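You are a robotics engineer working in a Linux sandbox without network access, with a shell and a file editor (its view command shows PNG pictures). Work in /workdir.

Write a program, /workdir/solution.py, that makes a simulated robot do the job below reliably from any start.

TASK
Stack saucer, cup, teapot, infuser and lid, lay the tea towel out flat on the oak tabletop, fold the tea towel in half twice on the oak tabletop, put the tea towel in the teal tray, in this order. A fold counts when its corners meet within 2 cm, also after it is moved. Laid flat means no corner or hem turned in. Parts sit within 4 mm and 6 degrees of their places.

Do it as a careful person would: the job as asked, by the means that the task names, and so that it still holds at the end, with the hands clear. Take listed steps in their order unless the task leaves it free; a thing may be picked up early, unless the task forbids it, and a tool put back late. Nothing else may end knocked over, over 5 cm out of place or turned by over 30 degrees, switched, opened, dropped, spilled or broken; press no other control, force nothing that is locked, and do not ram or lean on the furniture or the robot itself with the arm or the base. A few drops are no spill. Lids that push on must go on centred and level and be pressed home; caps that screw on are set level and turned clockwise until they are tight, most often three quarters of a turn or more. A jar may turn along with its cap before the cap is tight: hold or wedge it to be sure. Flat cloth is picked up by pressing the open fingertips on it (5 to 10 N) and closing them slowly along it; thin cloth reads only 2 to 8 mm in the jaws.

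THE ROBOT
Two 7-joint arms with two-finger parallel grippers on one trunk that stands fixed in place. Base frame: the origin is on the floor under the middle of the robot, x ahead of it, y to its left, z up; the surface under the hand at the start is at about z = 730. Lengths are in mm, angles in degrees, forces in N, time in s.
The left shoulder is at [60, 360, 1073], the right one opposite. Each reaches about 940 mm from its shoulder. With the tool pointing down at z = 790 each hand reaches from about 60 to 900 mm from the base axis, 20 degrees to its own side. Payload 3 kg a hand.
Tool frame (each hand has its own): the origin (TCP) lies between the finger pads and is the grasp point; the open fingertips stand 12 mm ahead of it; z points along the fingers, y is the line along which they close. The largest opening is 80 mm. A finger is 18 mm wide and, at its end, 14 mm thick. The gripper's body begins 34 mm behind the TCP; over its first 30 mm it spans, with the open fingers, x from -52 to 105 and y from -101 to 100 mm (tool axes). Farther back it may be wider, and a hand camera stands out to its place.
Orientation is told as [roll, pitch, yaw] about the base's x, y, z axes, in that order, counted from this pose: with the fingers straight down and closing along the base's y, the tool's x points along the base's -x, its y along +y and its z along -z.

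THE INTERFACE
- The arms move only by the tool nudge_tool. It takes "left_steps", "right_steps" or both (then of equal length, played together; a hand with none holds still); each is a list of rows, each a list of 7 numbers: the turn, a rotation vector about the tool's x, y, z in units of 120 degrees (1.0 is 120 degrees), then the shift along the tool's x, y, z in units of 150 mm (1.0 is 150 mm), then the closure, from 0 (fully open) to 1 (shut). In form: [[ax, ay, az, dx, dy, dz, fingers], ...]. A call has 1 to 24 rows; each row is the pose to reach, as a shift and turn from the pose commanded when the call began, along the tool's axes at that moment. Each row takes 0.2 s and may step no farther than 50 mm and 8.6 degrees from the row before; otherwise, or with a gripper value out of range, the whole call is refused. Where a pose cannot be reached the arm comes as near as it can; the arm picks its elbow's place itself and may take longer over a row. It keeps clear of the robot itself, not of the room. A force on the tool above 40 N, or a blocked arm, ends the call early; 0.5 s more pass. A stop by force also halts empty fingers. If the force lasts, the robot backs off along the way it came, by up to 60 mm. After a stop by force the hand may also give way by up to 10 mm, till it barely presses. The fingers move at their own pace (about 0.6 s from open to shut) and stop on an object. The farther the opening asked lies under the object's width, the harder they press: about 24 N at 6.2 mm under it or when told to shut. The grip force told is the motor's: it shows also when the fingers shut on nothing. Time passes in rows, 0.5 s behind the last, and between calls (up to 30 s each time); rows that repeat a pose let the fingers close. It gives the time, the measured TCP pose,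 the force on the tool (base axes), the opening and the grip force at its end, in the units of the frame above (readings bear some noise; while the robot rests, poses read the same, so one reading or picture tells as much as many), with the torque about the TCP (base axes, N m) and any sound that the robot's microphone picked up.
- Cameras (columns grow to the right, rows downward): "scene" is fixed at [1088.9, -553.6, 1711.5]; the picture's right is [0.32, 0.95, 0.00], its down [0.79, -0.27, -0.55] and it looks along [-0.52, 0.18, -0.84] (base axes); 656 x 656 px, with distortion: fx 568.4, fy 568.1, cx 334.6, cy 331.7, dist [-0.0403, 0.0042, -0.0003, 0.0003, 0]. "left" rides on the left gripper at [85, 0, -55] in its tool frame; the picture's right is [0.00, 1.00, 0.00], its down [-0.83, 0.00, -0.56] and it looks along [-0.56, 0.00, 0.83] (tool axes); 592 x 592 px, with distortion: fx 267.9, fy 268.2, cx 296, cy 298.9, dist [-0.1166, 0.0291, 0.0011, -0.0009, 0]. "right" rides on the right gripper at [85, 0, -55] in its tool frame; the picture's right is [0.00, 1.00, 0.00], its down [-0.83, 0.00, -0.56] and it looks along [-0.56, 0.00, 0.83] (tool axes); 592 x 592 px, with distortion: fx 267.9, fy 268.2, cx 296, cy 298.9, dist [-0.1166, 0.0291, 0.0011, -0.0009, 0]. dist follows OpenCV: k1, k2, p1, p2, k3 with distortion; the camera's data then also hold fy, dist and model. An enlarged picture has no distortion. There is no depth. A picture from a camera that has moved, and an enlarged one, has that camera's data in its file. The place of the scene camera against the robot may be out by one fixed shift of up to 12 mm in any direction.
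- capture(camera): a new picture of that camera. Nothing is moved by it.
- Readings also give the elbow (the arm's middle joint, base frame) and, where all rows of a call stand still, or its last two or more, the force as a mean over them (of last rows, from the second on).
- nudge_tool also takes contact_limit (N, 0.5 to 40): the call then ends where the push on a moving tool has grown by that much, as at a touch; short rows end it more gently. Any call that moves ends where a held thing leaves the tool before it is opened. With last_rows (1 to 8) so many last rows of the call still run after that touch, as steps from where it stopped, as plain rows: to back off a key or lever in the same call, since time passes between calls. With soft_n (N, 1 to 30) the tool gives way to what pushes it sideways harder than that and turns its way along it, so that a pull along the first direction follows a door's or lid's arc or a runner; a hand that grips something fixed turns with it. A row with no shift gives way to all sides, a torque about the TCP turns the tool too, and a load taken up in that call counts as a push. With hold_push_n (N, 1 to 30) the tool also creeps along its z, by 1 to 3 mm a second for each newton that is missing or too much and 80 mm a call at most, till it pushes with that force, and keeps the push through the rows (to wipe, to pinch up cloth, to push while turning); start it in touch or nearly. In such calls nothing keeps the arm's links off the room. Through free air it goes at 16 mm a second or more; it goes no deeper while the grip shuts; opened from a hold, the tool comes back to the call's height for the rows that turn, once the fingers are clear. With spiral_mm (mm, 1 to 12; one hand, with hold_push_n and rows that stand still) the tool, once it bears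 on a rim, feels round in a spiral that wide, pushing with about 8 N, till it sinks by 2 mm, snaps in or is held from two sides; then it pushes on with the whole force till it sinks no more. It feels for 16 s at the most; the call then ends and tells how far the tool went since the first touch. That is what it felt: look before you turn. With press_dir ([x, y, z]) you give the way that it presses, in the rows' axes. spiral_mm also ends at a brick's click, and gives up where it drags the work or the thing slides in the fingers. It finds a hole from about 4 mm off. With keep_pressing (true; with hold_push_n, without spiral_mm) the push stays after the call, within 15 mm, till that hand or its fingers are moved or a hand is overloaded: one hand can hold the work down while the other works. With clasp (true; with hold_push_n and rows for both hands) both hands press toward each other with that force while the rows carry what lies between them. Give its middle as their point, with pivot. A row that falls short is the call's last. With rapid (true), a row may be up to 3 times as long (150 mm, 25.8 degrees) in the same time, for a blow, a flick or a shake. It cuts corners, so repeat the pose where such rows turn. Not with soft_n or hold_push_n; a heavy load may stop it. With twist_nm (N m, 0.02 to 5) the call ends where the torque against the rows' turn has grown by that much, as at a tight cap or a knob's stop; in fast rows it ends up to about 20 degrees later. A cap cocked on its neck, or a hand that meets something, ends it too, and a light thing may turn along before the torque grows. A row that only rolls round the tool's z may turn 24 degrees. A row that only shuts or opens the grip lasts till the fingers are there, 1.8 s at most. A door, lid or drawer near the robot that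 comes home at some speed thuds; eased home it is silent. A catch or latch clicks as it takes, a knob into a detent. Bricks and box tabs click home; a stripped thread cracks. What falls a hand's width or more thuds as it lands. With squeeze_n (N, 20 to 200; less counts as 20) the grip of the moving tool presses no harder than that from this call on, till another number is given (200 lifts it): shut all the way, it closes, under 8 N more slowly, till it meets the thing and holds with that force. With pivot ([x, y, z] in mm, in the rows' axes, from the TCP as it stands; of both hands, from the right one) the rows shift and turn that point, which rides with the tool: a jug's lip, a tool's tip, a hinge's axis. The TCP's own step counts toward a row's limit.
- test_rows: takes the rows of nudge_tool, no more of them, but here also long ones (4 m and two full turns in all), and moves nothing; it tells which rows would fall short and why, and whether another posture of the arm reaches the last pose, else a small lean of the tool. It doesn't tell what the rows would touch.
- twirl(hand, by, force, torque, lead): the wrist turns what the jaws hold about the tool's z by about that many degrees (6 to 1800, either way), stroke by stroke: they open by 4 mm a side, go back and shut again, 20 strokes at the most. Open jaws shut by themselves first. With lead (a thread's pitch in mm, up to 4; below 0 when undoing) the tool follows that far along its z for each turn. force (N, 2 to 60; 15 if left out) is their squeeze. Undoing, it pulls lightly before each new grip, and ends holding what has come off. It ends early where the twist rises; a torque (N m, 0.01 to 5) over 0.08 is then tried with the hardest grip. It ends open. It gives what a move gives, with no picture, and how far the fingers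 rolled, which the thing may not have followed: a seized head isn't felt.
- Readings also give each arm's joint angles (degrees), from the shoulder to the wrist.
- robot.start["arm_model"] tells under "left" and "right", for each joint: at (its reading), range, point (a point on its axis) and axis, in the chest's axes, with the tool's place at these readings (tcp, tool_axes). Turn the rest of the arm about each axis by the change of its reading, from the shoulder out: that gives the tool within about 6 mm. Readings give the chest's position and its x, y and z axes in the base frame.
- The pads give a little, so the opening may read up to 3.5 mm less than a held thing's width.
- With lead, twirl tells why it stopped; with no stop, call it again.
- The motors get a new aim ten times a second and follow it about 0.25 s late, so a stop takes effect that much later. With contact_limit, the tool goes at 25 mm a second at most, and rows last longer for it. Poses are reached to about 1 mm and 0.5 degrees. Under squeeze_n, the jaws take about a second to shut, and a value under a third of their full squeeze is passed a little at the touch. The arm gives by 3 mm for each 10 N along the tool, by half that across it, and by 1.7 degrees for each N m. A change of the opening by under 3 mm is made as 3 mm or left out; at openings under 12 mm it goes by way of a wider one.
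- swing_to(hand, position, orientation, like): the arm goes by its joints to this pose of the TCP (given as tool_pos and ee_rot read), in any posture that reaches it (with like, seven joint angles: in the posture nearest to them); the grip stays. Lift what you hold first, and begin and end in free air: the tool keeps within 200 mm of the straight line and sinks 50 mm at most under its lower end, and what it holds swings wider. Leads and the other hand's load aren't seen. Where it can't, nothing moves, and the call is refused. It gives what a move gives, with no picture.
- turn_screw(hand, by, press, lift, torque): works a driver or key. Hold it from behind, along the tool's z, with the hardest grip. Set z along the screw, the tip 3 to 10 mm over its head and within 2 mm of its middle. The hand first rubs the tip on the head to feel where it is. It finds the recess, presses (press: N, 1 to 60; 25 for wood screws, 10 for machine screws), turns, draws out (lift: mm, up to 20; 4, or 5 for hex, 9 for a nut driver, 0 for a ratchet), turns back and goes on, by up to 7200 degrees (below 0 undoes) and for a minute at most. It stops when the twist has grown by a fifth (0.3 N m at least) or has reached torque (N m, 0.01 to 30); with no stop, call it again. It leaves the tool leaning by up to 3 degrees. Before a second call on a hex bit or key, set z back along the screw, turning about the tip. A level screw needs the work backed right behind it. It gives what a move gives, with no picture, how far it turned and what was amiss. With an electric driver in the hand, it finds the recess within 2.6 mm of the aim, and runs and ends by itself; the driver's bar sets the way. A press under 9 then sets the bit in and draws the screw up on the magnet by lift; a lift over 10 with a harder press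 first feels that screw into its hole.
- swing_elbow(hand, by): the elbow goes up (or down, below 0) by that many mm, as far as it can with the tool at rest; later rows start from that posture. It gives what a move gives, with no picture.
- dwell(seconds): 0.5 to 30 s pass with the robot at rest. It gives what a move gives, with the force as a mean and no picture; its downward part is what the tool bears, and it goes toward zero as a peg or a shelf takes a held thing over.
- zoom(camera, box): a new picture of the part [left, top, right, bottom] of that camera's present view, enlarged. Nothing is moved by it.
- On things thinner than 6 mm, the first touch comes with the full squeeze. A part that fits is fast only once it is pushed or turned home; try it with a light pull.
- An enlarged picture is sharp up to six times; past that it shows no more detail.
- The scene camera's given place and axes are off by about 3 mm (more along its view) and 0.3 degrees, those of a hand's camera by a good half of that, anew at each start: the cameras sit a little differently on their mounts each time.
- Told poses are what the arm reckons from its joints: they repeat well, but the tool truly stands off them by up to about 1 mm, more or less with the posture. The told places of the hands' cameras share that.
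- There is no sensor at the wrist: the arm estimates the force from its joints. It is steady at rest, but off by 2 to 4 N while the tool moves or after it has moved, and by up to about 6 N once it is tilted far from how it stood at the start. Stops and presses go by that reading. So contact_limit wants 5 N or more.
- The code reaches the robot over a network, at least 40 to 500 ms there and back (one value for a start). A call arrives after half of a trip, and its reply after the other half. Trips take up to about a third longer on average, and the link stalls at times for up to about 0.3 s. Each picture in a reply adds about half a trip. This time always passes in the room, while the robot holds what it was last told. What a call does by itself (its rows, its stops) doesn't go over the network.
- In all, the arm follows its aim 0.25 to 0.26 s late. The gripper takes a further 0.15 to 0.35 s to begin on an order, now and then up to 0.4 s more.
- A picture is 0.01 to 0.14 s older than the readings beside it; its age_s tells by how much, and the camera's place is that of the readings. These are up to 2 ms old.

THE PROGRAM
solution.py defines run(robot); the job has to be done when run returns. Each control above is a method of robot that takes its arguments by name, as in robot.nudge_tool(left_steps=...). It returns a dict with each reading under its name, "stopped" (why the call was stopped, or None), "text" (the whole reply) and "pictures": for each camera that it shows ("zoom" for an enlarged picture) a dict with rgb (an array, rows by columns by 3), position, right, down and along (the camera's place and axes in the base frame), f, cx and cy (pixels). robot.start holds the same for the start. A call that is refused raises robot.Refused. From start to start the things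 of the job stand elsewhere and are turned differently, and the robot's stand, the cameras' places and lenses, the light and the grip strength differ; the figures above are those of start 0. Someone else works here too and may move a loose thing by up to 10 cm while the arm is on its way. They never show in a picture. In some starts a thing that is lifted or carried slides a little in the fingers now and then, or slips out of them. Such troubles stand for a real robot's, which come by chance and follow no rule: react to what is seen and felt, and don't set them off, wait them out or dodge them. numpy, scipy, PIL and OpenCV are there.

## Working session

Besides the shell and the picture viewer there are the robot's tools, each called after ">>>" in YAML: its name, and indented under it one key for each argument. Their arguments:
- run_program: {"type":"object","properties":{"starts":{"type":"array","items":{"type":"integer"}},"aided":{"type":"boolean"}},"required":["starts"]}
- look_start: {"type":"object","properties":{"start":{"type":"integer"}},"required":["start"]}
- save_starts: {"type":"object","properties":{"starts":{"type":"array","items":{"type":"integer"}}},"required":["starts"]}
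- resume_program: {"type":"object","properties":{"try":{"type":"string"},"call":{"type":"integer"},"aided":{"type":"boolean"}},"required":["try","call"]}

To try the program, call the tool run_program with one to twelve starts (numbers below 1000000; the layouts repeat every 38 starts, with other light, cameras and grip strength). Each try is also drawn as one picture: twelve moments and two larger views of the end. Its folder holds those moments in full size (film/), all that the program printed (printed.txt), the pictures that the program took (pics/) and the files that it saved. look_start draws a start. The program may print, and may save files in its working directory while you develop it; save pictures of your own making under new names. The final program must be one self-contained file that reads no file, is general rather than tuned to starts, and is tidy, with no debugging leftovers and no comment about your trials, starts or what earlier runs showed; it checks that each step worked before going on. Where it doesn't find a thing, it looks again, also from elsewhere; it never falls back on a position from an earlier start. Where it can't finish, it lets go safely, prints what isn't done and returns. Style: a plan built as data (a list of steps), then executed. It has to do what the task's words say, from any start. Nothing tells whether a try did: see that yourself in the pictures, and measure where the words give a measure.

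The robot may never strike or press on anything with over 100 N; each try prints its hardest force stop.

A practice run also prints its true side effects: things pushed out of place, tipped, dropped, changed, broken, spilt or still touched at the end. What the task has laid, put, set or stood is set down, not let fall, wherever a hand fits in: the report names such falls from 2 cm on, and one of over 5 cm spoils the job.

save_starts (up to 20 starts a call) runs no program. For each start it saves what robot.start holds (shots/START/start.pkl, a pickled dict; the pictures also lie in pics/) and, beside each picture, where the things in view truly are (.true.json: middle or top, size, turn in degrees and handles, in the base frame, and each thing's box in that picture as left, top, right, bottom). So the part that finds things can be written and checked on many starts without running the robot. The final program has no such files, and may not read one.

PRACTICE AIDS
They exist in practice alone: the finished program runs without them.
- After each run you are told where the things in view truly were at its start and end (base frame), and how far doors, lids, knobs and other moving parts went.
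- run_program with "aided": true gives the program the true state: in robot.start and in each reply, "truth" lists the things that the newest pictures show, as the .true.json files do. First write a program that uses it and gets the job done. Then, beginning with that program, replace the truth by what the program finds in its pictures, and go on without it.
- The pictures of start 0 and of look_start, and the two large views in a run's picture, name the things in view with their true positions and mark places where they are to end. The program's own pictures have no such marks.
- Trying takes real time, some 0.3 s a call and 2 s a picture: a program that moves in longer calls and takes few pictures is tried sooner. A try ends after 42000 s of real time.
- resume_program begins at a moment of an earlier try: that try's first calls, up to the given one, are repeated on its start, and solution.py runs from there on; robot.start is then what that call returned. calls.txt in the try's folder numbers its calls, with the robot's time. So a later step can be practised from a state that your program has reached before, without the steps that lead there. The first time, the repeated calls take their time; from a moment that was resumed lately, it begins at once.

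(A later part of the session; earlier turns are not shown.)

```bash
cd /workdir; cat dev/job.py; cat dev/cloth.py
```

```text
# ---------------------------------------------------------------- the workplace

RANKS = np.array([0, 1, 2, 3, 5, 7, 10, 15, 22, 32, 50, 80, 120, 200])


class Failed(Exception):
    """A step did not come out as it should."""


class Job:
    """The robot together with what it has found out about the table."""

    def __init__(self, robot):
        self.rig = Rig(robot)
        self.table = self.tray = self.tea_tray = self.towel = self.outline = None
        self.placings, self.homes, self.under, self.cornered = {}, {}, {}, set()

    def holds(self, hand):
        return self.rig.gap[hand] == 0.0 and self.rig.width(hand) > 0.6

    def free_hands(self):
        return [hand for hand in HANDS if not self.holds(hand)]

    def posts(self, skip=()):
        """What stands on the table, as upright cylinders: x, y, radius, top."""
        posts = [(0.0, 0.0, 0.0, 0.0)]
        for part, placing in self.placings.items():
            if part not in skip:
                posts.append((*placing.foot[:2], part.radius, placing.foot[2] + part.height))
                posts += [(*(placing.foot + bearing(placing.handle) * r)[:2], 8.0, placing.foot[2] + h + 6.0)
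                          for r, h in part.limbs]
        for frame, half, height in ((self.tray, TRAY_HALF, TRAY_RIM), (self.tea_tray, TEA_TRAY_HALF, TEA_TRAY_RIM)):
            if frame:
                rim = frame.grid(*half, half[0] / 8)
                posts += [(*p[:2], 6.0, TABLE_Z + height) for p in (*rim[0], *rim[-1], *rim[:, 0], *rim[:, -1])]
        return np.array(posts)

    def clearance(self, p, axes, gap, posts):
        """How far the hand stays from the posts, from the table and from whatever lies beyond its far edge."""
        points = hand_points(p, axes, gap)
        beside = norm(points[:, None, :2] - posts[:, :2]) - posts[:, 2]
        room = min(np.maximum(beside, points[:, None, 2] - posts[:, 3]).min(),
                   points[-len(HAND_BODY):, 2].min() - TABLE_Z)
        return min(room, TABLE_HALF[0] + 20.0 - self.table.local(points)[:, 0].max()) if self.table else room

    def pose_cost(self, hand, p, axes, gap, posts):
        """The arm's strain in a pose plus a cost for coming near anything, the other arm included if it is busy."""
        cost = strain(hand, p, axes)
        if cost < IMPOSSIBLE:
            room = self.clearance(p, axes, gap, posts)
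            cost += 10.0 * lacking(room, 25.0) + (room < 4.0) * IMPOSSIBLE
            arm = posed_balls(other(hand), *self.rig.aim[other(hand)])
            cost += crowding(posed_balls(hand, p, axes), arm if self.holds(other(hand)) else arm[-1:])
        return cost

    def turn_cost(self, hand, p, axes):
        """A small cost for the turn of the wrist that the way to a pose takes."""
        here, now = self.rig.aim[hand]
        return abs(wrist_roll(hand, p, yaw_of(axes)) - wrist_roll(hand, here, yaw_of(now))) / 30.0

    def way(self, hand, p, axes, gap):
        """The poses of the lowest way to a pose that passes over everything."""
        here, now = self.rig.aim[hand]
        posts = self.posts()
        for floor in np.arange(TABLE_Z + 60.0, TABLE_Z + 330.0, 40.0):
            start, goal = ((at_height(q, max(q[2], floor)), r) for q, r in ((here, now), (p, axes)))
            poses = self.rig.route(hand, start, goal, gap, 8)
            if all(self.clearance(q, r, OPEN, posts) > 25.0 for q, r, _ in poses):
                break
        return [start, *self.rig.route(hand, start, goal, gap), (p, axes)]

    def legs_to(self, goals):
        """The legs that take empty hands to poses, given as {hand: (position, axes, gap)}."""
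        ways = {hand: self.way(hand, *goal) for hand, goal in goals.items()}
        return [dict(zip(ways, poses), rows=0) for poses in zip(*ways.values())] + [{hand: () for hand in goals}]

    def go(self, goals):
        if not self.rig.play(self.legs_to(goals)):
            raise Failed("the way of the " + " and the ".join(goals) + " hand was barred")

    def go_to_best(self, options):
        """Takes a hand to the cheapest option (cost, hand, position, axes) that a dry run finds a way to."""
        options = sorted((option for option in options if option[0] < IMPOSSIBLE), key=lambda option: option[0])
        for rank in RANKS[RANKS < len(options)]:
            _, hand, p, axes = options[rank]
            self.park(other(hand))
            if self.rig.can(self.legs_to({hand: (p, axes, OPEN)})):
                self.go({hand: (p, axes, OPEN)})
                return hand
        raise Failed("no hand gets to where it could look from")

    def park(self, *hands):
        """Takes those of these hands that are free out of the way."""
        goals = {}
        for hand in hands:
            angle = 50.0 if hand == "left" else -50.0
            p = at_height(SHOULDER[hand] + bearing(angle) * 350.0, 1090.0)
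            if not self.holds(hand) and norm(self.rig.aim[hand][0] - p) > 20.0:
                goals[hand] = (p, tool_axes(angle), OPEN)
        for _ in range(3):
            if not goals or self.rig.can(self.legs_to(goals)):
                break
            for hand in goals:
                self.back_away(hand)
        if goals:
            self.go(goals)

    def back_away(self, hand):
        """Moves a hand a little, the way that takes its arm farthest from the other one."""
        rig, posts, options = self.rig, self.posts(), []
        (p, axes), arm = rig.aim[hand], posed_balls(other(hand), *self.rig.aim[other(hand)])
        room = min(self.clearance(p, axes, rig.gap[hand], posts) - 1.0, 20.0)
        for angle, up in product(np.arange(0.0, 360.0, 30.0), (0.0, 60.0, 140.0)):
            q = p + bearing(angle) * 130.0 + UP * up
            pose = (q, leant_for_reach(hand, q, yaw_of(axes)))
            if all(self.clearance(*row[hand], posts) > room for row in rig.samples([{hand: pose}], 30.0, 15.0)):
                options.append((strain(hand, *pose) - arm_gap(posed_balls(hand, *pose), arm), pose))
        options.sort(key=lambda option: option[0])
        for rank in RANKS[RANKS < len(options)]:
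            if rig.can([{hand: options[rank][1]}]):
                rig.move(hand, options[rank][1])
                return

    def look(self, target, distance):
        """A picture of a point from above, by the hand that gets there best."""
        posts, options = self.posts(), []
        for hand, yaw, lean in product(self.free_hands(), np.arange(0.0, 360.0, 20.0), (-17.0, -8.0, 0.0, 10.0, 20.0, 30.0)):
            axes = tool_axes(yaw, lean)
            p = target - axes @ (unit((-0.3, 0.0, 1.0)) * distance + CAMERA_AT)
            cost = self.pose_cost(hand, p, axes, OPEN, posts) + self.turn_cost(hand, p, axes) + (lean + 17.0) / 2
            options.append((cost + norm(p - self.rig.aim[hand][0]) / 60.0, hand, p, axes))
        return self.capture(self.go_to_best(options))

    def hover(self, target, distance, hands=HANDS, last=None):
        """Takes a hand over a point, so that its wrist can turn half round there, to about the yaw last."""
        posts, options = self.posts(), []
        for hand, yaw, lean in product(hands, np.arange(0.0, 360.0, 15.0), (0.0, -12.0, 12.0, -24.0, 24.0)):
            pair = [tool_axes(yaw + half_turn, lean, azimuth(hand, target)) for half_turn in (180.0, 0.0)]
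            p = target - pair[0][:, 2] * distance
            cost = sum(self.pose_cost(hand, p, axes, OPEN, posts) for axes in pair) + abs(lean)
            cost += self.turn_cost(hand, p, pair[0]) + (0.0 if last is None else abs(wrap(yaw - last)) / 10.0)
            options.append((cost + norm(p - self.rig.aim[hand][0]) / 60.0, hand, p, pair[0]))
        return self.go_to_best(options)

    def turn_half_round(self, hand):
        """Two looks half a turn apart cancel how the camera sits on its mount."""
        p, axes = self.rig.aim[hand]
        roll = np.copysign(90.0, wrist_roll(hand, p, yaw_of(axes)))
        self.rig.move(hand, (p, axes @ turn(UP, roll)), (p, axes @ turn(UP, 2 * roll)), (), swing=20.0)

    def capture(self, camera):
        """A picture in white light; a camera's first one of the tabletop tells its colour cast."""
        view = self.rig.capture(camera)
        if self.table and camera not in self.rig.cast:
            cast = colour_cast(view, self.table)
            if cast is not None:
                self.rig.cast[camera] = cast
                view.tones -= cast
        return view


def survey(job):
    """Finds the table, the trays and the tea things."""
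    rig = job.rig
    views = [rig.view(camera, picture) for camera, picture in rig.robot.start["pictures"].items()]
    job.table = job.table or find_table(views)
    if job.table is None:
        job.park(*HANDS)
        views += [rig.capture("scene")] + [job.look(np.array([520.0, y, TABLE_Z]), 420.0) for y in (-250.0, 250.0)]
        job.table = find_table(views)
    if job.table is None:
        raise Failed("the table was not found")
    views = [job.look(job.table.at(-60.0, v), 400.0) for v in (-220.0, 240.0)]
    job.table = find_table(views + [rig.view("scene", rig.robot.start["pictures"]["scene"])]) or job.table
    for u, v in ((40.0, 280.0), (-60.0, 0.0), (-150.0, 300.0), (60.0, -240.0)):
        views.append(job.look(job.table.at(u, v), 370.0))
        job.tray = find_tray(views, job.table, tealness, TRAY_HALF, TRAY_RIM)
        job.tea_tray = find_tray(views, job.table, brownness, TEA_TRAY_HALF, TEA_TRAY_RIM)
        job.placings = search_parts(views, PARTS, job.table)
        if job.tray and job.tea_tray and len(job.placings) == len(PARTS):
            break
    else:
        raise Failed("a tray or one of the tea things was not found")
    for part in (CUP, TEAPOT):
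        job.placings[part].handle = handle_heading(views, part, job.placings[part])
    job.towel = job.table.at(-60.0, 0.0)


# ---------------------------------------------------------------- seeing the towel

TOWEL = np.array([392.0, 270.0])


def yellowness(view):
    red, yellow, _ = np.moveaxis(view.tones, -1, 0)
    return (ramp(yellow - red, 0.28, 0.62) * ramp(red, -0.2, -0.05)).astype(np.float32)


def outer_contour(mask):
    """The columns and rows round a mask's largest patch."""
    return max(cv2.findContours(mask.astype(np.uint8), cv2.RETR_EXTERNAL, cv2.CHAIN_APPROX_NONE)[0], key=len)[:, 0]


@dataclass
class Tip:
    """A pointed place of the outline, with ways to pinch it: a cost, the middle and the tool's yaw."""
    point: np.ndarray
    angle: float
    pinches: list


class Outline:
    """The towel as it shows from above: its area, its middle, and points 2 mm apart round its rim."""
    CELL = 1.5

    def __init__(self, views, table):
        points = table.grid(TABLE_HALF[0] + 45.0, TABLE_HALF[1], self.CELL, 2.0)[:-int(45.0 / self.CELL)]
        cover, count = pooled(views, [yellowness(view) for view in views], points)
        labels, number = ndimage.label(ndimage.binary_opening(ndimage.gaussian_filter(cover, 0.7) > 0.5))
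        sizes = np.bincount(labels.ravel(), minlength=2)[1:] * self.CELL ** 2
        if sizes.max() < 1500.0:
            raise Failed("the towel was not seen")
        mask = ndimage.binary_fill_holes(labels == np.argmax(sizes) + 1)
        self.area, self.middle = mask.sum() * self.CELL ** 2, points[mask].mean(0)
        columns, rows = outer_contour(mask).T
        rim = ndimage.gaussian_filter1d(points[rows, columns], 1.0, axis=0, mode="wrap")
        length = np.cumsum(norm(rim - np.roll(rim, 1, 0)))
        chosen = np.searchsorted(length, np.arange(0.0, length[-1], 2.0))
        self.rim, self.sure = rim[chosen], ndimage.binary_erosion(count > 0, iterations=3, border_value=1)[rows, columns][chosen]
        if np.cross(self.rim, np.roll(self.rim, -1, 0))[:, 2].sum() < 0:
            self.rim, self.sure = self.rim[::-1], self.sure[::-1]
        self.rim += np.cross(unit(np.roll(self.rim, -2, 0) - np.roll(self.rim, 2, 0)), UP) * self.CELL / 2

    def tips(self):
        rim, count = self.rim, len(self.rim)
        ahead, behind = np.roll(rim, -18, 0) - rim, np.roll(rim, 18, 0) - rim
        angle = (heading(behind) - heading(ahead)) % 360.0
        sharpest = (angle == ndimage.minimum_filter1d(angle, 31, mode="wrap")) & (angle < 140.0)
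        tips = []
        for i in np.flatnonzero(sharpest & ndimage.minimum_filter1d(self.sure, 31, mode="wrap")):
            pinches = []
            for way in (1, -1):
                near, middle, far, across = (rim[(i + way * k) % count] for k in (4, 15, 27, -15))
                inward = np.cross(UP, unit(far - near)) * way
                point = middle + inward * min(12.0, norm(across - middle) / 2)
                pinches += [(abs(skew) / 4.0, point, heading(inward) + skew) for skew in (0.0, -20.0, 20.0)]
            inward = unit(unit(ahead[i]) + unit(behind[i]))
            pinches += [(12.0, rim[i] + inward * 34.0, heading(inward) + 90.0), (18.0, rim[i] + inward * 34.0, heading(inward))]
            tips.append(Tip(rim[i], angle[i], pinches))
        return tips

    def box(self, angle):
        """The frame and the size of the rectangle that the rim follows, with u nearest to this heading."""
        centre, _, turned = cv2.minAreaRect(self.rim[:, :2].astype(np.float32))
        frame = Frame((*centre, 0.0), angle + wrap(turned - angle, 90.0))
        for _ in range(3):
            local = frame.local(self.rim)[:, :2]
            half, sides, slopes = np.abs(local).max(0), np.zeros((2, 2)), []
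            for axis, sign in product((0, 1), (-1, 1)):
                on = (local[:, axis] * sign > half[axis] / 2) & (np.abs(local[:, 1 - axis]) < 0.7 * half[1 - axis])
                along, out = local[on, 1 - axis], local[on, axis]
                if on.sum() < 10:
                    return frame, 2 * half
                sides[axis, (sign + 1) // 2] = np.median(out)
                slopes.append((np.polyfit(along, out, 1)[0] * (1 if axis else -1), half[1 - axis] ** 2))
            slope = np.average(np.array(slopes)[:, 0], weights=np.array(slopes)[:, 1])
            frame = Frame(frame.at(*sides.mean(1)), frame.angle + np.degrees(np.arctan(slope)))
        return frame, sides[:, 1] - sides[:, 0]

    def edges_across(self, frame, u, band=25.0):
        """Where the rim lies on both sides of a frame's u axis, near this place along it."""
        local = frame.local(self.rim)
        near = local[np.abs(local[:, 0] - u) < band, 1]
        if not (np.any(near < 0) and np.any(near > 0)):
            raise Failed("the towel has lost its shape")
        return np.array([np.median(near[near < 0]), np.median(near[near > 0])])

    def dents(self, frame, size):
        """How far the rim stays from each corner of a rectangle, and its deepest dent anywhere."""
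        corners = frame.at(size[0] / 2 * np.array([-1, -1, 1, 1]), size[1] / 2 * np.array([-1, 1, -1, 1]), 2.0)
        return norm(self.rim - corners[:, None]).min(1), -frame.outside(size / 2, self.rim).min()


def see_towel(job, closely=False):
    """The outline of the towel on the table. Closely takes two looks from right above it."""
    views = []
    for place in (job.towel, job.table.at(-120.0, -150.0), job.table.at(-120.0, 120.0), job.table.at(100.0, 0.0)):
        if closely and not views:
            hand = job.hover(place, 360.0)
            views.append(job.capture(hand))
            job.turn_half_round(hand)
            views.append(job.capture(hand))
        else:
            views.append(job.look(place, 430.0))
        try:
            outline = Outline(views, job.table)
        except Failed:
            continue
        job.towel = outline.middle
        note('towel', outline)
        if outline.sure.mean() > 0.97 or len(views) > 3:
            return outline
    raise Failed("the towel was not found")


def lower_tips(view, guess):
    """Rays to the lowest places of the hanging towel's outline in a picture, with the outline's angle at each.

    Cloth seen edge-on is pale, so the outline takes in whatever is faintly yellow and joins the plainly yellow part.
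    """
    across = np.cross(unit(at_height(guess - view.origin, 0.0)), UP)
    points = guess + np.arange(-200.0, 200.0)[:, None] * across + np.arange(-150.0, 310.0)[:, None, None] * UP
    tones, seen = view.sample(view.tones, points)
    red, yellow, _ = np.moveaxis(tones, -1, 0)
    labels = ndimage.label(seen & (yellow - red > 0.45) & (red > -0.1))[0]
    plain = np.isin(labels, np.flatnonzero(np.bincount(labels.ravel())[1:] > 300) + 1)
    if not plain.any():
        raise Failed("the hanging towel was not seen")
    tint, away = yellow - 0.7 * np.abs(red), ndimage.distance_transform_edt(~plain)
    faint = seen & (away < 55.0) & (tint > np.median(tint[(away > 25.0) & (away < 90.0)]) + 0.1)
    labels = ndimage.label(faint | plain, np.ones((3, 3)))[0]
    rim = outer_contour(labels == np.argmax(np.bincount(labels[plain])))
    before, after = (unit(np.roll(rim, way * 14, 0) - rim) for way in (1, -1))
    angle = np.degrees(np.arccos(np.clip(np.sum(before * after, -1), -1.0, 1.0)))
    height = rim[:, 1] + angle / 8.0
    lowest = np.flatnonzero((height == ndimage.minimum_filter1d(height, 41, mode="wrap")) & (height < height.min() + 70.0))
    return [(unit(points[rim[i, 1], rim[i, 0]] - view.origin), angle[i]) for i in sorted(lowest, key=height.take)[:4]]


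def lowest_point(views, guess):
    """The lowest place of the hanging towel on which the views agree, and whether it is plainly a corner."""
    options = []
    for tips in product(*(lower_tips(view, guess) for view in views)):
        off_ray = [np.eye(3) - np.outer(ray, ray) for ray, _ in tips]
        point = np.linalg.solve(sum(off_ray), sum(x @ view.origin for x, view in zip(off_ray, views)))
        miss = max(norm(x @ (point - view.origin)) for x, view in zip(off_ray, views))
        angle = max(angle for _, angle in tips)
        options.append((point[2] + 8.0 * miss + angle / 4.0, point, miss < 12.0 and angle < 130.0))
    return min(options, key=lambda option: option[0])[1:]


# ---------------------------------------------------------------- handling cloth

def clear_of_trays(job, points):
    return np.minimum(job.tray.outside(TRAY_HALF, points), job.tea_tray.outside(TEA_TRAY_HALF, points))


def clear_of_china(job, points, radius=0.0):
    """How far points, or level discs round them, are from the tea things with their handles."""
    room = np.inf
    for part, placing in job.placings.items():
        reach = max([part.radius] + [r for r, _ in part.limbs]) / 2 + part.radius / 2
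        beside = norm((points - placing.foot)[..., :2]) - reach - radius
        room = np.minimum(room, np.maximum(beside, points[..., 2] - placing.foot[2] - part.height))
    return room


def arm_room(job, hand, p, axes):
    """How far a whole arm stays above the trays and off the tea things."""
    undersides = posed_balls(hand, p, axes) - UP * BALLS[:, None]
    return min(clear_of_china(job, undersides, BALLS).min(), undersides[:, 2].min() - TABLE_Z - TRAY_RIM)


def asides(stage):
    """How two hands that are close lean their tools toward each other, which keeps the arms apart.

    Hands that stand back to back, with their cameras outward, need little of that.
    """
    if len(stage) == 1:
        return dict.fromkeys(stage, 0.0)
    line = at_height(stage["right"][0] - stage["left"][0], 0.0)
    inward = {"left": unit(line), "right": -unit(line)}
    backs = np.minimum(*(np.sum(bearing(stage[hand][1]) * inward[hand], -1) for hand in HANDS))
    lean = (0.36 - 0.185 * ramp(backs, 0.8, 0.95)) * ramp(-norm(line), -340.0, -300.0)
    return {hand: inward[hand] * lean[..., None] for hand in HANDS}


def poses_of(stage):
    return {hand: (stage[hand][0], leant_for_reach(hand, *stage[hand], aside)) for hand, aside in asides(stage).items()}


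def headroom(job, p, pointing, yaw):
    """How far the lower corners of the gripper's body stay above the table and off the trays."""
    camera, across = tool_sides(pointing, yaw)
    corners = np.array([p - 34.0 * pointing + x * camera + y * across for x, y, z in HAND_BODY if z == -34.0])
    heights = corners[..., 2] - TABLE_Z
    return np.min([np.maximum(frame.outside(half, corners), heights - top) for frame, half, top in (
        (job.table, TABLE_HALF, 0.0), (job.tray, TRAY_HALF, TRAY_RIM + 6.0), (job.tea_tray, TEA_TRAY_HALF, TEA_TRAY_RIM + 6.0))], (0, 1))


def stage_cost(job, stage, upright=30.0):
    """The cost of hands at places, given as {hand: (positions, yaws)} for any number of candidates at once."""
    cost, arms = 0.0, []
    for hand, aside in asides(stage).items():
        p, yaw = stage[hand]
        pointing, reached = pointing_for_reach(hand, p, aside)
        arms.append(arm_balls(hand, p, pointing, yaw))
        cost = cost + upright * (1.0 - np.sum(pointing * unit(aside - UP), -1)) + ~reached * IMPOSSIBLE
        cost = cost + lacking(160.0 - np.abs(wrist_roll(hand, p, yaw)), 25.0, 4.0)
        room = clear_of_china(job, arms[-1][..., :6, :] - UP * 35.0, 45.0).min(-1)
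        cost = cost + lacking(room, 35.0, 4.0) + lacking(room, 20.0, 1.0)
        cost = cost + lacking(headroom(job, p, pointing, yaw), 11.0, 0.3)
        cost = cost + lacking(np.maximum(clear_of_trays(job, p), p[..., 2] - TABLE_Z - 15.0), 55.0, 1.5)
        cost = cost + lacking(p[..., 0], 230.0) + lacking(-job.table.local(p)[..., 0], 100.0 - TABLE_HALF[0], 2.0)
    return cost + crowding(*arms, *(SHOULDER[other(hand)][None] for hand in stage if len(stage) == 1))


def candidate(index, shape, stage):
    """One candidate's stage out of a stage of many."""
    return {hand: (np.broadcast_to(p, (*shape, 3))[index], np.broadcast_to(yaw, shape)[index])
            for hand, (p, yaw) in stage.items()}


def legs_through(job, stages):
    """Legs through stages, with the tools leant for reach. Two hands turn round each other without parting."""
    now = {hand: (p, yaw_of(axes)) for hand, (p, axes) in job.rig.aim.items()}
    legs = []
    for stage in stages:
        rolls = {hand: [wrist_roll(hand, *now[hand]), wrist_roll(hand, *stage[hand])] for hand in stage}
        parts = max(max(abs(rolls[hand][1] - rolls[hand][0]) / 60.0, norm(p - now[hand][0]) / 170.0)
                    for hand, (p, _) in stage.items())
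        for share in np.linspace(0.0, 1.0, int(parts) + 2)[1:]:
            places = {hand: now[hand][0] + (p - now[hand][0]) * share for hand, (p, _) in stage.items()}
            if len(stage) == 2:
                spans = [at_height(x["left"][0] - x["right"][0], 0.0) for x in (now, stage)]
                angle = heading(spans[0]) + wrap(heading(spans[1]) - heading(spans[0])) * share
                half = bearing(angle) * np.interp(share, (0, 1), norm(spans)) / 2
                middle = (places["left"] + places["right"]) / 2
                places = {hand: at_height(middle + half * side, places[hand][2]) for hand, side in zip(HANDS, (1, -1))}
            legs.append(poses_of({hand: (p, np.interp(share, (0, 1), rolls[hand]) - wrist_roll(hand, p, 0.0))
                                  for hand, p in places.items()}))
        now.update(stage)
    return legs


def choose(job, what, costs, legs_of):
    """The index of the cheapest candidate whose legs clear everything and pass a dry run."""
    order, posts = np.argsort(costs, axis=None), job.posts()
    for flat in order[RANKS[RANKS < len(order)]]:
        index = np.unravel_index(flat, costs.shape)
        if costs[index] < IMPOSSIBLE:
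            legs = legs_of(index)
            rows = job.rig.samples(legs, 60.0, 30.0)[1:]
            room = min(job.clearance(p, axes, 20.0, posts) for row in rows for p, axes, _ in row.values())
            note('choose', what[:22], costs[index], room, [(hand[0], job.table.local(p).astype(int), int(wrap(yaw_of(y) - job.table.angle))) for hand, (p, y) in legs[-1].items()] if room > 8 else '')
            if room > 8.0 and job.rig.can(legs):
                return index
    raise Failed("no way was found to " + what)


def convey(job, stages, step=40.0):
    """Takes the cloth through stages and checks that the hands still have it."""
    arrived = job.rig.play(legs_through(job, stages), step=step)
    note('convey', 'towel')
    if not all(job.holds(hand) for stage in stages for hand in stage):
        raise Failed("the towel slipped out of the fingers")
    if not arrived:
        raise Failed("the hands did not get through with the towel")


def raised(job, hands, h):
    """The stage in which the hands have risen, if need be, to a height above the table."""
    aims = {hand: job.rig.aim[hand] for hand in hands}
    return {hand: (at_height(p, max(p[2], TABLE_Z + h)), yaw_of(axes)) for hand, (p, axes) in aims.items()}


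def press_poses(job, hand, ways, gap):
    """Costs and poses for setting both fingertips on the cloth, from ways to do so: a cost, the middle and the yaw."""
    posts, options = job.posts(), []
    for (extra, point, yaw), half_turn, lean in product(ways, (0.0, 180.0), (0.0, 10.0, -10.0, 20.0, -20.0, 30.0, -30.0)):
        axes = tool_axes(yaw + half_turn, lean)
        p = at_height(point, TABLE_Z + 2.0 - TIP * axes[2, 2] + 9.0 * abs(axes[2, 0]))
        cost = extra + job.pose_cost(hand, p, axes, gap, posts) + abs(lean)
        if cost < IMPOSSIBLE:
            options.append((cost + job.turn_cost(hand, p, axes) / 4, {hand: (p, axes)}))
    return options


def press_pairs(job, ways, gap):
    """The same for both hands at once, from each hand's ways."""
    options = [press_poses(job, hand, ways[hand], gap) for hand in HANDS]
    if not all(options):
        return []
    left, right = (np.array([posed_balls(hand, *poses[hand]) for _, poses in some]) for hand, some in zip(HANDS, options))
    crowds = crowding(left[:, None], right) / 2
    return [(a[0] + b[0] + crowd, {**a[1], **b[1]})
            for (a, b), crowd in zip(product(*options), crowds.ravel()) if crowd < IMPOSSIBLE / 2]


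def reachable(job, options, gap):
    """The poses of the cheapest option (cost, {hand: pose}) that a dry run finds a way to."""
    options = sorted((option for option in options if option[0] < IMPOSSIBLE), key=lambda option: option[0])
    for rank in RANKS[RANKS < len(options)]:
        poses = options[rank][1]
        job.park(*(hand for hand in HANDS if hand not in poses or rank > 2))
        above = {hand: (p + UP * 60.0, axes, gap) for hand, (p, axes) in poses.items()}
        if job.rig.can(job.legs_to(above) + [poses]):
            note('reach', rank, options[rank][0], [(hand[0], job.table.local(p)[:2], yaw_of(axes) - job.table.angle, np.degrees(np.arccos(-axes[2, 2] * 0.999999))) for hand, (p, axes) in poses.items()])
            return poses
    raise Failed("the hands do not get to the towel")


def press(job, poses, gap, force, close):
    """Presses the open fingertips on the cloth at poses ({hand: (position, axes)}) and may close them along it."""
    rig = job.rig
    job.go({hand: (p + UP * 60.0, axes, gap) for hand, (p, axes) in poses.items()})
    rig.play([{hand: (p + UP * h,) for hand, (p, _) in poses.items()} for h in (12.0, 4.0)], step=26.0)
    downs = {hand: -axes[2] for hand, (_, axes) in poses.items()}
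    alike = np.ptp(list(downs.values()), axis=0).max() < 0.2
    for hands in [list(poses)] if alike else [[hand] for hand in poses]:
        push = dict(hold_push_n=force, press_dir=[float(x) for x in unit(sum(downs[hand] for hand in hands))])
        legs = [dict(dict.fromkeys(hands, ()), rows=6)]
        if close:
            legs += [dict(dict.fromkeys(hands, (None, None, 22.0)), rows=3), dict.fromkeys(hands, (None, None, 0.0))]
        if not rig.play(legs, **push) and close and rig.reading["stopped"]:
            rig.play([dict(dict.fromkeys(hands, ()), rows=4)], **push)


def pinch(job, poses, gap, force=9.0):
    """Pinches up the cloth at poses. Tells whether every hand has it."""
    job.cornered -= set(poses)
    press(job, poses, gap, force, True)
    job.rig.play([{hand: (job.rig.aim[hand][0] + UP * (5.0 + 0.3 * force),) for hand in poses}])
    job.rig.settle(*poses)
    note('pinch', [job.rig.width(hand) for hand in poses], 'towel')
    return all(job.holds(hand) for hand in poses)


def release(job, hands, gap=50.0, onward=0.0):
    """Opens the hands and lifts them away, after a level shift onward that tips the pleat over."""
    rig = job.rig
    if not hands:
        return
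    job.cornered -= set(hands)
    rig.play([dict.fromkeys(hands, (None, None, gap))])
    rig.play([{hand: (rig.aim[hand][0] + onward + UP * h,) for hand in hands} for h in (8.0, 90.0)], step=30.0)


def stretch(job, longest):
    """Parts the hands slowly until the cloth between them is taut. Gives how far apart they then are."""
    rig = job.rig
    span = rig.aim["left"][0] - rig.aim["right"][0]
    outward = unit(span) * max(longest - norm(span), 6.0) / 2
    stage = {hand: (rig.aim[hand][0] + outward * side, yaw_of(rig.aim[hand][1])) for hand, side in zip(HANDS, (1, -1))}
    rig.play([poses_of(stage)], step=10.0, contact_limit=6.0)
    note('stretch', norm(rig.pose("left")[0] - rig.pose("right")[0]), 'towel')
    return norm(rig.pose("left")[0] - rig.pose("right")[0])
```

```bash
cd /workdir; cat dev/towel.py
```

```text
# ---------------------------------------------------------------- finding corners in the air

DIAGONAL = 456.0


def beside(tip, toward, back, up, lean):
    return tip - bearing(toward) * back + UP * up, tool_axes(toward, lean)


def approach(hand, tip):
    """The heading along which a hand can best reach up to a point in the air."""
    swing = np.interp(norm((tip - SHOULDER[hand])[:2]), (350.0, 550.0, 650.0, 750.0), (80.0, 60.0, 42.0, 36.0))
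    return azimuth(hand, tip) + (swing if hand == "right" else -swing)


def looking_poses(hand, tip):
    side = 1.0 if hand == "right" else -1.0
    return [beside(tip, approach(hand, tip) + side * swing, 215.0, 110.0, 85.0) for swing in (22.0, 0.0, -22.0)]


def reaching_poses(tip, toward):
    """Poses that bring the fingers, pointing upward, round a hanging corner from below."""
    return [beside(tip, toward, *place) for place in ((170.0, -30.0, 120.0), (15.0, -40.0, 125.0), (0.0, 20.0, 125.0))]


def legs_to_look(job, hand, tip):
    first, *rest = looking_poses(hand, tip)
    return [{hand: pose} for pose in job.rig.route(hand, job.rig.aim[hand], first, OPEN) + rest]


def hang_up(job, holder, twist):
    """Lifts the towel clear of the table, to where the other hand can reach its lower end. Gives that place."""
    taker, options = other(holder), []
    for u, v, h in product(np.arange(-200.0, -39.0, 40.0), np.arange(-100.0, 101.0, 40.0), (300.0, 345.0, 390.0)):
        tip = job.table.at(u, v, h)
        if pointing_for_reach(holder, tip + UP * DIAGONAL)[1]:
            room = min(arm_room(job, taker, *pose) for pose in reaching_poses(tip, approach(taker, tip))[:2])
            distance = norm((tip - SHOULDER[taker])[:2])
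            options.append((norm(tip - job.table.at(-100.0, -20.0, 300.0)) / 10.0 + lacking(room, 60.0, 5.0)
                            + lacking(130.0, abs(distance - 570.0), 20.0), tip))
    options.sort(key=lambda option: option[0])
    for rank in RANKS[RANKS < len(options)]:
        tip = options[rank][1]
        toward = approach(taker, tip)
        stages = [raised(job, [holder], 300.0), {holder: (tip + UP * DIAGONAL, toward + 180.0 + twist)}]
        reaching = [{taker: pose} for pose in reaching_poses(tip, toward)]
        if job.rig.can(legs_through(job, stages) + legs_to_look(job, taker, tip) + reaching):
            note('station', holder, rank, options[rank][0], job.table.local(tip))
            convey(job, stages)
            return tip
    raise Failed("no place was found to hang the towel")


def find_lowest_corner(job, hand, guess):
    """Looks at the hanging towel from three sides, and again if it ends far from the guess."""
    for _ in range(2):
        legs, views = legs_to_look(job, hand, guess), []
        if not job.rig.can(legs):
            break
        for part in (legs[:-2], legs[-2:-1], legs[-1:]):
            job.rig.play(part + [{hand: ()}])
            views.append(job.rig.capture(hand))
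            note('look', 'low')
        tip, is_corner = lowest_point(views, guess)
        note('lowest', tip, 'low', is_corner, 'length', norm(tip - job.rig.aim[other(hand)][0]))
        if abs(tip[2] - guess[2]) < 110.0:
            return tip, is_corner
        guess = at_height(guess, np.clip(tip[2] - 30.0, guess[2], guess[2] + 170.0))
    raise Failed("the lower end of the hanging towel was not found")


def levelling_legs(job, taker, tip, toward):
    """Legs that swing two hands from one above the other to side by side, with the tools turning downward."""
    holder = other(taker)
    top = job.rig.aim[holder][0]
    span, legs = np.clip(norm(top - tip) - 70.0, 250.0, 370.0), []
    for share in (1 / 3, 2 / 3, 1.0):
        line = bearing(toward) * np.sin(share * np.pi / 2) + UP * np.cos(share * np.pi / 2)
        middle = at_height((top + tip) / 2, np.interp(share, (0, 1), ((top + tip)[2] / 2, tip[2] + 120.0)))
        legs.append(poses_of({taker: (middle - line * span / 2, toward), holder: (middle + line * span / 2, toward + 180.0)}))
        if share < 1.0:
            legs[-1][taker] = beside(middle - line * span / 2, toward, 0.0, 0.0, 125.0 * (1.0 - share))
    return legs


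def take_lowest_corner(job, holder, twist):
    """Hangs the towel from one hand and takes its lowest corner with the other. Gives how far down that hung."""
    rig, taker = job.rig, other(holder)
    tip, is_corner = find_lowest_corner(job, taker, hang_up(job, holder, twist))
    length = norm(tip - rig.aim[holder][0])
    for swing in (0.0, 12.0, -12.0, 24.0, -24.0):
        toward = approach(taker, tip) + swing
        poses, levelling = reaching_poses(tip, toward), levelling_legs(job, taker, tip, toward)
        if min(arm_room(job, taker, *pose) for pose in poses) > 10.0 and rig.can([{taker: pose} for pose in poses] + levelling):
            break
    else:
        raise Failed("the hand does not get to the hanging corner")
    rig.move(taker, *poses[:2])
    rig.move(taker, poses[2], (), (None, None, 0.0), step=22.0)
    note('air', swing, rig.width(taker), 'held', rig.capture(taker))
    if not job.holds(taker):
        rig.move(taker, (None, None, OPEN), *poses[1::-1], looking_poses(taker, tip)[1])
        raise Failed("the hanging corner was not gripped")
    if not rig.play(levelling, step=40.0) or not all(map(job.holds, HANDS)):
        raise Failed("the towel slipped out of the fingers")
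    note('level', 'held')
    job.cornered = job.cornered | {taker} if is_corner else job.cornered - {taker}
    return length


def hand_over(job, keeper):
    """Brings both hands close together high above the table and lets one of them go."""
    rig, hand, path = job.rig, other(keeper), ((0.0, 630.0),)
    lays = lays_over(job, np.arange(-260.0, -19.0, 40.0), np.arange(-100.0, 121.0, 40.0), np.arange(-150.0, -29.0, 20.0), 1.0)
    here = {hand: p for hand, (p, _) in rig.aim.items()}
    costs = sum(norm(p - here[hand]) for hand, (p, _) in lays.stages(250.0, path)[0].items()) / 30.0
    costs += lacking(-job.table.outside(TABLE_HALF, lays.at(0.0, 0.0)), 100.0)
    convey(job, best_lay(job, "hand the towel over", lays, costs, 250.0, path).stages(250.0, path))
    rig.move(hand, (None, None, OPEN))
    p, axes = rig.aim[hand]
    p = p + unit(p - rig.aim[keeper][0]) * 130.0
    rig.move(hand, (p, leant_for_reach(hand, p, yaw_of(axes))))


# ---------------------------------------------------------------- laying the towel out

SHORT_SPAN = 295.0
CROWN = ((240.0, 290.0), (232.0, 238.0), (130.0, 182.0), (0.0, 105.0))
SPREAD = ((405.0, 425.0), (400.0, 392.0), (280.0, 320.0), (125.0, 170.0), (50.0, 100.0), (15.0, 50.0), (0.0, 28.0))


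def pinching_cost(job, hand, points, spread):
    """A cost for how badly a hand could pinch at points that may turn out so far from these."""
    return (lacking(spare_reach(hand, at_height(points, TABLE_Z + 14.0)), spread)
            + lacking(clear_of_trays(job, points), spread + 30.0)
            + lacking(-job.table.outside(TABLE_HALF, points), spread + 10.0)
            + lacking(clear_of_china(job, points), spread + 70.0))


class Lays:
    """Ways for both hands to lay the towel down, moving square to the line between them with the cloth trailing.

    Each has the middle between the hands at its end, the heading from the left hand to the right one, and each
    hand's yaw against that line.
    """

    def __init__(self, *fields):
        self.fields = np.broadcast_arrays(*fields)
        self.x, self.y, self.angle, self.side, *self.grips = self.fields

    def __getitem__(self, index):
        return Lays(*(field[index] for field in self.fields))

    def at(self, along, back, h=0.0):
        middle = np.stack([self.x, self.y, np.full_like(self.x, TABLE_Z + h)], -1)
        return middle + bearing(self.angle) * along + bearing(self.angle + 90.0 * self.side) * back

    def onward(self):
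        return self.angle - 90.0 * self.side

    def stages(self, span, path):
        return [{hand: (self.at(way * span / 2, back, h), self.angle + grip)
                 for hand, way, grip in zip(HANDS, (-1, 1), self.grips)} for back, h in path]


def lays_over(job, us, vs, angles, side):
    u, v, angle = (x.ravel() for x in np.meshgrid(us, vs, angles))
    return Lays(*job.table.at(u, v).T[:2], job.table.angle + angle, side, 0.0, 0.0)


def best_lay(job, what, lays, costs, span, path):
    """Chooses among lays with their costs, and with yaws that twist the cloth in the fingers little."""
    aim = job.rig.aim
    line = heading(aim["right"][0] - aim["left"][0])
    reach = sum(lacking(spare_reach(hand, p), -60.0, 20.0)
                for stage in lays.stages(span, path[::3]) for hand, (p, _) in stage.items())
    best = np.argsort(costs + reach)[:120, None, None]
    twists = np.meshgrid(*[np.arange(-90.0, 91.0, 30.0)] * 2)
    lays = Lays(*lays[best].fields[:4], *(yaw_of(aim[hand][1]) - line + twist for hand, twist in zip(HANDS, twists)))
    stages = lays.stages(span, path)
    costs = costs[best] + sum((twist / 20.0) ** 2 for twist in twists) + sum(stage_cost(job, x) for x in stages) / 3
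    for hand in HANDS:
        roll = wrist_roll(hand, *stages[0][hand]) - wrist_roll(hand, aim[hand][0], yaw_of(aim[hand][1]))
        costs += IMPOSSIBLE * (np.abs(roll) > 190.0)
    lift = raised(job, HANDS, 200.0)
    return lays[choose(job, what, costs, lambda index: legs_through(job, [lift] + lays[index].stages(span, path)))]


def hang_taut(job, lay, path, longest):
    """Lifts the towel to the start of a path and pulls it taut. Gives how far apart the hands then are."""
    span = norm(job.rig.aim["left"][0] - job.rig.aim["right"][0])
    convey(job, [raised(job, HANDS, 200.0)] + lay.stages(np.clip(span - 15.0, 190.0, longest - 85.0), path[:1]))
    return stretch(job, longest)


def across_line(pinches, line):
    """Ways to pinch, with a cost where the pleat would not run along a line."""
    return [(cost + 12.0 * np.sin(np.radians(yaw - heading(line))) ** 2, point, yaw) for cost, point, yaw in pinches]


def take_two(job, pairs):
    """Pinches the best of some pairs (cost, tip, tip) with both hands. Tells whether they got to one."""
    options = []
    for cost, *tips in pairs:
        for order in (tips, tips[::-1]):
            line = order[1].point - order[0].point
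            ways = {hand: across_line(tip.pinches, line) for hand, tip in zip(HANDS, order)}
            turned = lacking(70.0, abs(wrap(heading(line) - job.table.angle + 90.0)), 4.0)
            lifted = crowding(*(arm_balls(hand, tip.point + UP * 200.0, -UP, heading(line)) for hand, tip in zip(HANDS, order)))
            options += [(cost + more + turned + lifted, poses) for more, poses in press_pairs(job, ways, 40.0)]
    try:
        poses = reachable(job, [option for option in options if option[0] < 300.0], 40.0)
    except Failed:
        return False
    if not pinch(job, poses, 40.0):
        raise Failed("the towel was not gripped by both hands")
    return True


def take_anywhere(job, outline):
    """Pinches the towel with one hand, at best on a square corner far from its middle."""
    ways = [(cost + abs(tip.angle - 90.0) / 6.0 + (240.0 - norm(tip.point - outline.middle)) / 4.0, point, yaw)
            for tip in outline.tips() for cost, point, yaw in tip.pinches]
    ways += [(110.0, outline.middle, yaw) for yaw in (0.0, 60.0, 120.0)]
    if not pinch(job, reachable(job, [x for hand in HANDS for x in press_poses(job, hand, ways, 44.0)], 44.0), 44.0):
        raise Failed("the towel was not gripped")


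def next_corner(lays, keeper, back=165.0):
    """Where the corner a short edge from the keeper's lies, once the towel hung by its diagonal has been trailed."""
    return lays.at(105.0 if keeper == "right" else -105.0, back)


def keeper_cost(job, lays, keeper):
    """The cost of lays if this hand is to keep its corner and the other one is to take the next."""
    hand, corner, touchdown = other(keeper), next_corner(lays, keeper), next_corner(lays, keeper, CROWN[1][0])
    cost = pinching_cost(job, hand, corner, 45.0) + 60.0 * (keeper not in job.cornered)
    cost += lacking(np.minimum(-job.table.outside(TABLE_HALF, touchdown), clear_of_trays(job, touchdown)), 65.0, 5.0)
    return cost + stage_cost(job, {hand: (corner + UP * 14.0, lays.angle), keeper: lays.stages(440.0, CROWN)[-1][keeper]}) / 2


def crown_lays(job):
    """The ways to trail the towel's two free corners on the table, with their costs."""
    lays = lays_over(job, np.arange(-100.0, 141.0, 20.0), np.arange(-160.0, 61.0, 20.0), np.arange(-135.0, -44.0, 15.0), -1.0)
    costs = np.minimum(*(keeper_cost(job, lays, keeper) for keeper in HANDS))
    costs += np.abs(wrap(lays.angle - job.table.angle + 90.0)) / 10.0
    for (back, h), along in product(CROWN, np.linspace(-230.0, 230.0, 9)):
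        hem = lays.at(along, back, h - min(h, 222.0, 380.0 - 1.45 * abs(along)))
        costs += lacking(clear_of_china(job, hem), 35.0, 6.0)
    return lays, costs + sum(lacking(spare_reach(hand, p), -110.0, 12.0) for hand, (p, _) in lays.stages(440.0, CROWN)[-1].items())


def lay_crown(job, lays, costs):
    """Pulls the diagonal taut and trails the corners that hang below it on the table.

    Gives the hand that is to let go, and where the corner next to the other hand should lie.
    """
    lay = best_lay(job, "hang the towel by its diagonal", lays, costs, 450.0, CROWN)
    span = hang_taut(job, lay, CROWN, 475.0) - 8.0
    note('crown', 'held')
    convey(job, lay.stages(span, CROWN), step=30.0)
    keeper = min(HANDS, key=lambda keeper: keeper_cost(job, lay, keeper))
    return other(keeper), next_corner(lay, keeper)


def take_next_corner(job, hand, place):
    """Lets a hand go and pinches with it the corner that lies near a place."""
    keeper = other(hand)
    p, axes = job.rig.aim[keeper]
    held = at_height(p, TABLE_Z)
    for aside in (0.5, 0.25):
        leant = leant_for_reach(keeper, p, yaw_of(axes), unit(place - held) * aside)
        if job.clearance(p, leant, 0.0, job.posts()) > 20.0 and job.rig.can([{keeper: (p, leant)}]):
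            job.rig.move(keeper, (p, leant))
            break
    for gap in (44.0, 56.0):
        release(job, [hand])
        tips = Outline([job.look(place, 340.0)], job.table).tips()
        note('tips', job.table.local(place), [(job.table.local(tip.point)[:2].astype(int), int(tip.angle)) for tip in tips], 'towel')
        ways = [(cost + norm(tip.point - place) / 4.0 + abs(tip.angle - 90.0) / 4.0, point, yaw)
                for tip in tips if 150.0 < norm(tip.point - held) < 290.0 and norm(tip.point - place) < 110.0 and tip.angle < 125.0
                for cost, point, yaw in across_line(tip.pinches, tip.point - held)]
        if not ways:
            raise Failed("the towel's next corner did not show")
        if pinch(job, reachable(job, press_poses(job, hand, ways, gap), gap), gap):
            return
    raise Failed("the towel's next corner was not gripped")


def lane(job):
    """The line between the trays, as a place along the table's v, that the towel is best laid along."""
    lines = job.table.at(np.linspace(-270.0, 120.0, 14), np.arange(-120.0, 120.0, 2.0)[:, None])
    costs = lacking(clear_of_trays(job, lines).min(1), TOWEL[1] / 2 + 45.0, 20.0)
    costs += lacking(clear_of_trays(job, lines).min(1), TOWEL[1] / 2 + 10.0, 1.0)
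    reach = [lacking(spare_reach(hand, lines[:, end] + UP * 14.0), 5.0, 6.0) for hand in HANDS for end in (1, -2)]
    return job.table.local(lines[np.argmin(costs + np.minimum(reach[0] + reach[3], reach[1] + reach[2])), 0])[1]


def spread(job):
    """Draws the towel by the two held corners onto the table, till they are past its near edge."""
    middle = lane(job)
    lays = lays_over(job, np.arange(-380.0, -279.0, 12.5), middle + np.arange(-60.0, 16.0, 15.0), -90.0, 1.0)
    u, v, _ = job.table.local(lays.at(0.0, 0.0)).T
    costs = np.abs(u + 330.0) / 3.0 + np.abs(v - middle) / 3.0
    costs += lacking(clear_of_trays(job, job.table.at(-100.0, v)), TOWEL[1] / 2 + 10.0, 3.0)
    lay = best_lay(job, "spread the towel", lays, costs, 235.0, SPREAD)
    span = hang_taut(job, lay, SPREAD, SHORT_SPAN + 10.0)
    if span > SHORT_SPAN:
        raise Failed("the hands did not have a short edge of the towel")
    note('edge', 'held')
    convey(job, lay.stages(span - 6.0, SPREAD), step=30.0)
    job.towel = lay.at(0.0, 230.0)


def draw_onto_table(job):
    """Lets the held corners drop over the table's edge and draws the towel back up by its far end."""
    goal = job.table.at(TOWEL[0] - TABLE_HALF[0] - 8.0, lane(job))
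    hand = min(HANDS, key=lambda hand: -min(spare_reach(hand, p + UP * 14.0) for p in (goal, goal - job.table.u * 100.0)))
    release(job, [hand])
    outline = Outline([job.look(job.towel, 400.0)], job.table)
    note('laid', outline, 'towel')
    u, v, _ = job.table.local(outline.rim).T
    if u.max() < -170.0:
        raise Failed("too little of the towel lay on the table")
    far = u > u.max() - 90.0
    middle = (v[far].min() + v[far].max()) / 2
    point = job.table.at(np.median(u[far & (np.abs(v - middle) < 50.0)]) - 20.0, middle)
    options = []
    for cost, poses in press_poses(job, hand, [(0.0, goal, job.table.angle)], OPEN):
        p, axes = poses[hand]
        start = at_height(point, p[2])
        options.append((cost + job.pose_cost(hand, start, axes, OPEN, job.posts()), {hand: (start, axes)}))
    poses = reachable(job, options, OPEN)
    press(job, poses, OPEN, 7.0, False)
    release(job, [other(hand)])
    job.rig.move(hand, (job.rig.aim[hand][0] + goal - point,), (), step=12.0, hold_push_n=7.0,
                 press_dir=[float(x) for x in -poses[hand][1][2]])
    release(job, [hand], OPEN)
    job.towel = goal - job.table.u * 180.0


def set_down_cloth(job):
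    """Opens the hands, after laying whatever cloth they hold on the free part of the table."""
    holders = sorted((hand for hand in HANDS if job.holds(hand)), key=lambda hand: spare_reach(hand, job.table.at(-100.0, 0.0, 50.0)))
    release(job, [hand for hand in HANDS if hand not in holders[-1:] and job.rig.gap[hand] < OPEN], OPEN)
    for hand in holders[-1:]:
        job.park(other(hand))
        ends = job.table.grid(200.0, 120.0, 20.0)[:, :, None]
        yaws = yaw_of(job.rig.aim[hand][1]) + np.array([0.0, -60.0, 60.0])
        stages = [{hand: (ends + job.table.u * u + UP * h, yaws)} for u, h in ((160.0, 470.0), (150.0, 330.0), (0.0, 35.0))]
        costs = sum(stage_cost(job, stage) for stage in stages) + norm(ends - job.table.at(-150.0, -20.0)) / 5.0
        costs += lacking(clear_of_china(job, ends), 130.0) + lacking(-job.table.outside(TABLE_HALF, ends), 80.0)
        lift = raised(job, [hand], 300.0)

        def legs_of(index):
            return legs_through(job, [lift] + [candidate(index, costs.shape, stage) for stage in stages])

        job.rig.play(legs_of(choose(job, "set the towel down", costs, legs_of)), step=35.0)
        job.towel = at_height(job.rig.aim[hand][0], TABLE_Z) + job.table.u * 80.0
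        release(job, [hand], OPEN)


def short_edges(outline):
    """Pairs of square corners, with costs, that lie a short edge apart on a towel that is mostly open."""
    pairs = []
    for a, b in combinations(outline.tips(), 2):
        flaws = abs(norm(a.point - b.point) - TOWEL[1]), abs(a.angle - 90.0), abs(b.angle - 90.0)
        depth = abs(np.cross(unit(a.point - b.point), outline.middle - a.point)[2])
        if outline.area > 0.65 * TOWEL.prod() and flaws[0] < 40.0 and max(flaws[1:]) < 22.0 and depth > 145.0:
            pairs.append((sum(flaws) / 2.0, a, b))
    return pairs


def take_short_edge(job, attempt):
    """From the towel in one hand or both, gets to both holding the ends of a short edge."""
    holder = max((hand for hand in HANDS if job.holds(hand)), key=lambda hand: hand in job.cornered)
    for count in range(4):
        if job.holds(other(holder)):
            hand_over(job, holder)
        elif job.rig.gap[other(holder)] < OPEN:
            release(job, [other(holder)], OPEN)
            job.park(other(holder))
        length = take_lowest_corner(job, holder, (0.0, 70.0, -70.0)[attempt % 3])
        holder = other(holder)
        if length > 410.0 - 10.0 * count:
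            lays, costs = crown_lays(job)
            note('crown cost', costs.min(), sorted(job.cornered))
            if costs.min() < 50.0 + 30.0 * count:
                return take_next_corner(job, *lay_crown(job, lays, costs))
    raise Failed("the towel did not hang open")


def open_out(job, attempt):
    """One round of getting a short edge into the hands and spreading the towel by it."""
    if len(job.free_hands()) < 2:
        take_short_edge(job, attempt)
    elif not take_two(job, short_edges(job.outline)):
        take_anywhere(job, job.outline)
        take_short_edge(job, attempt)
    spread(job)
    draw_onto_table(job)


def is_flat(job, outline):
    frame, size = outline.box(job.table.angle)
    corners, deepest = outline.dents(frame, size)
    note('flat', job.table.local(frame.centre), frame.angle - job.table.angle, size, corners, deepest, 'towel')
    return np.all(size > TOWEL - 9.0) and corners.max() < 10.0 and deepest < 10.0
```

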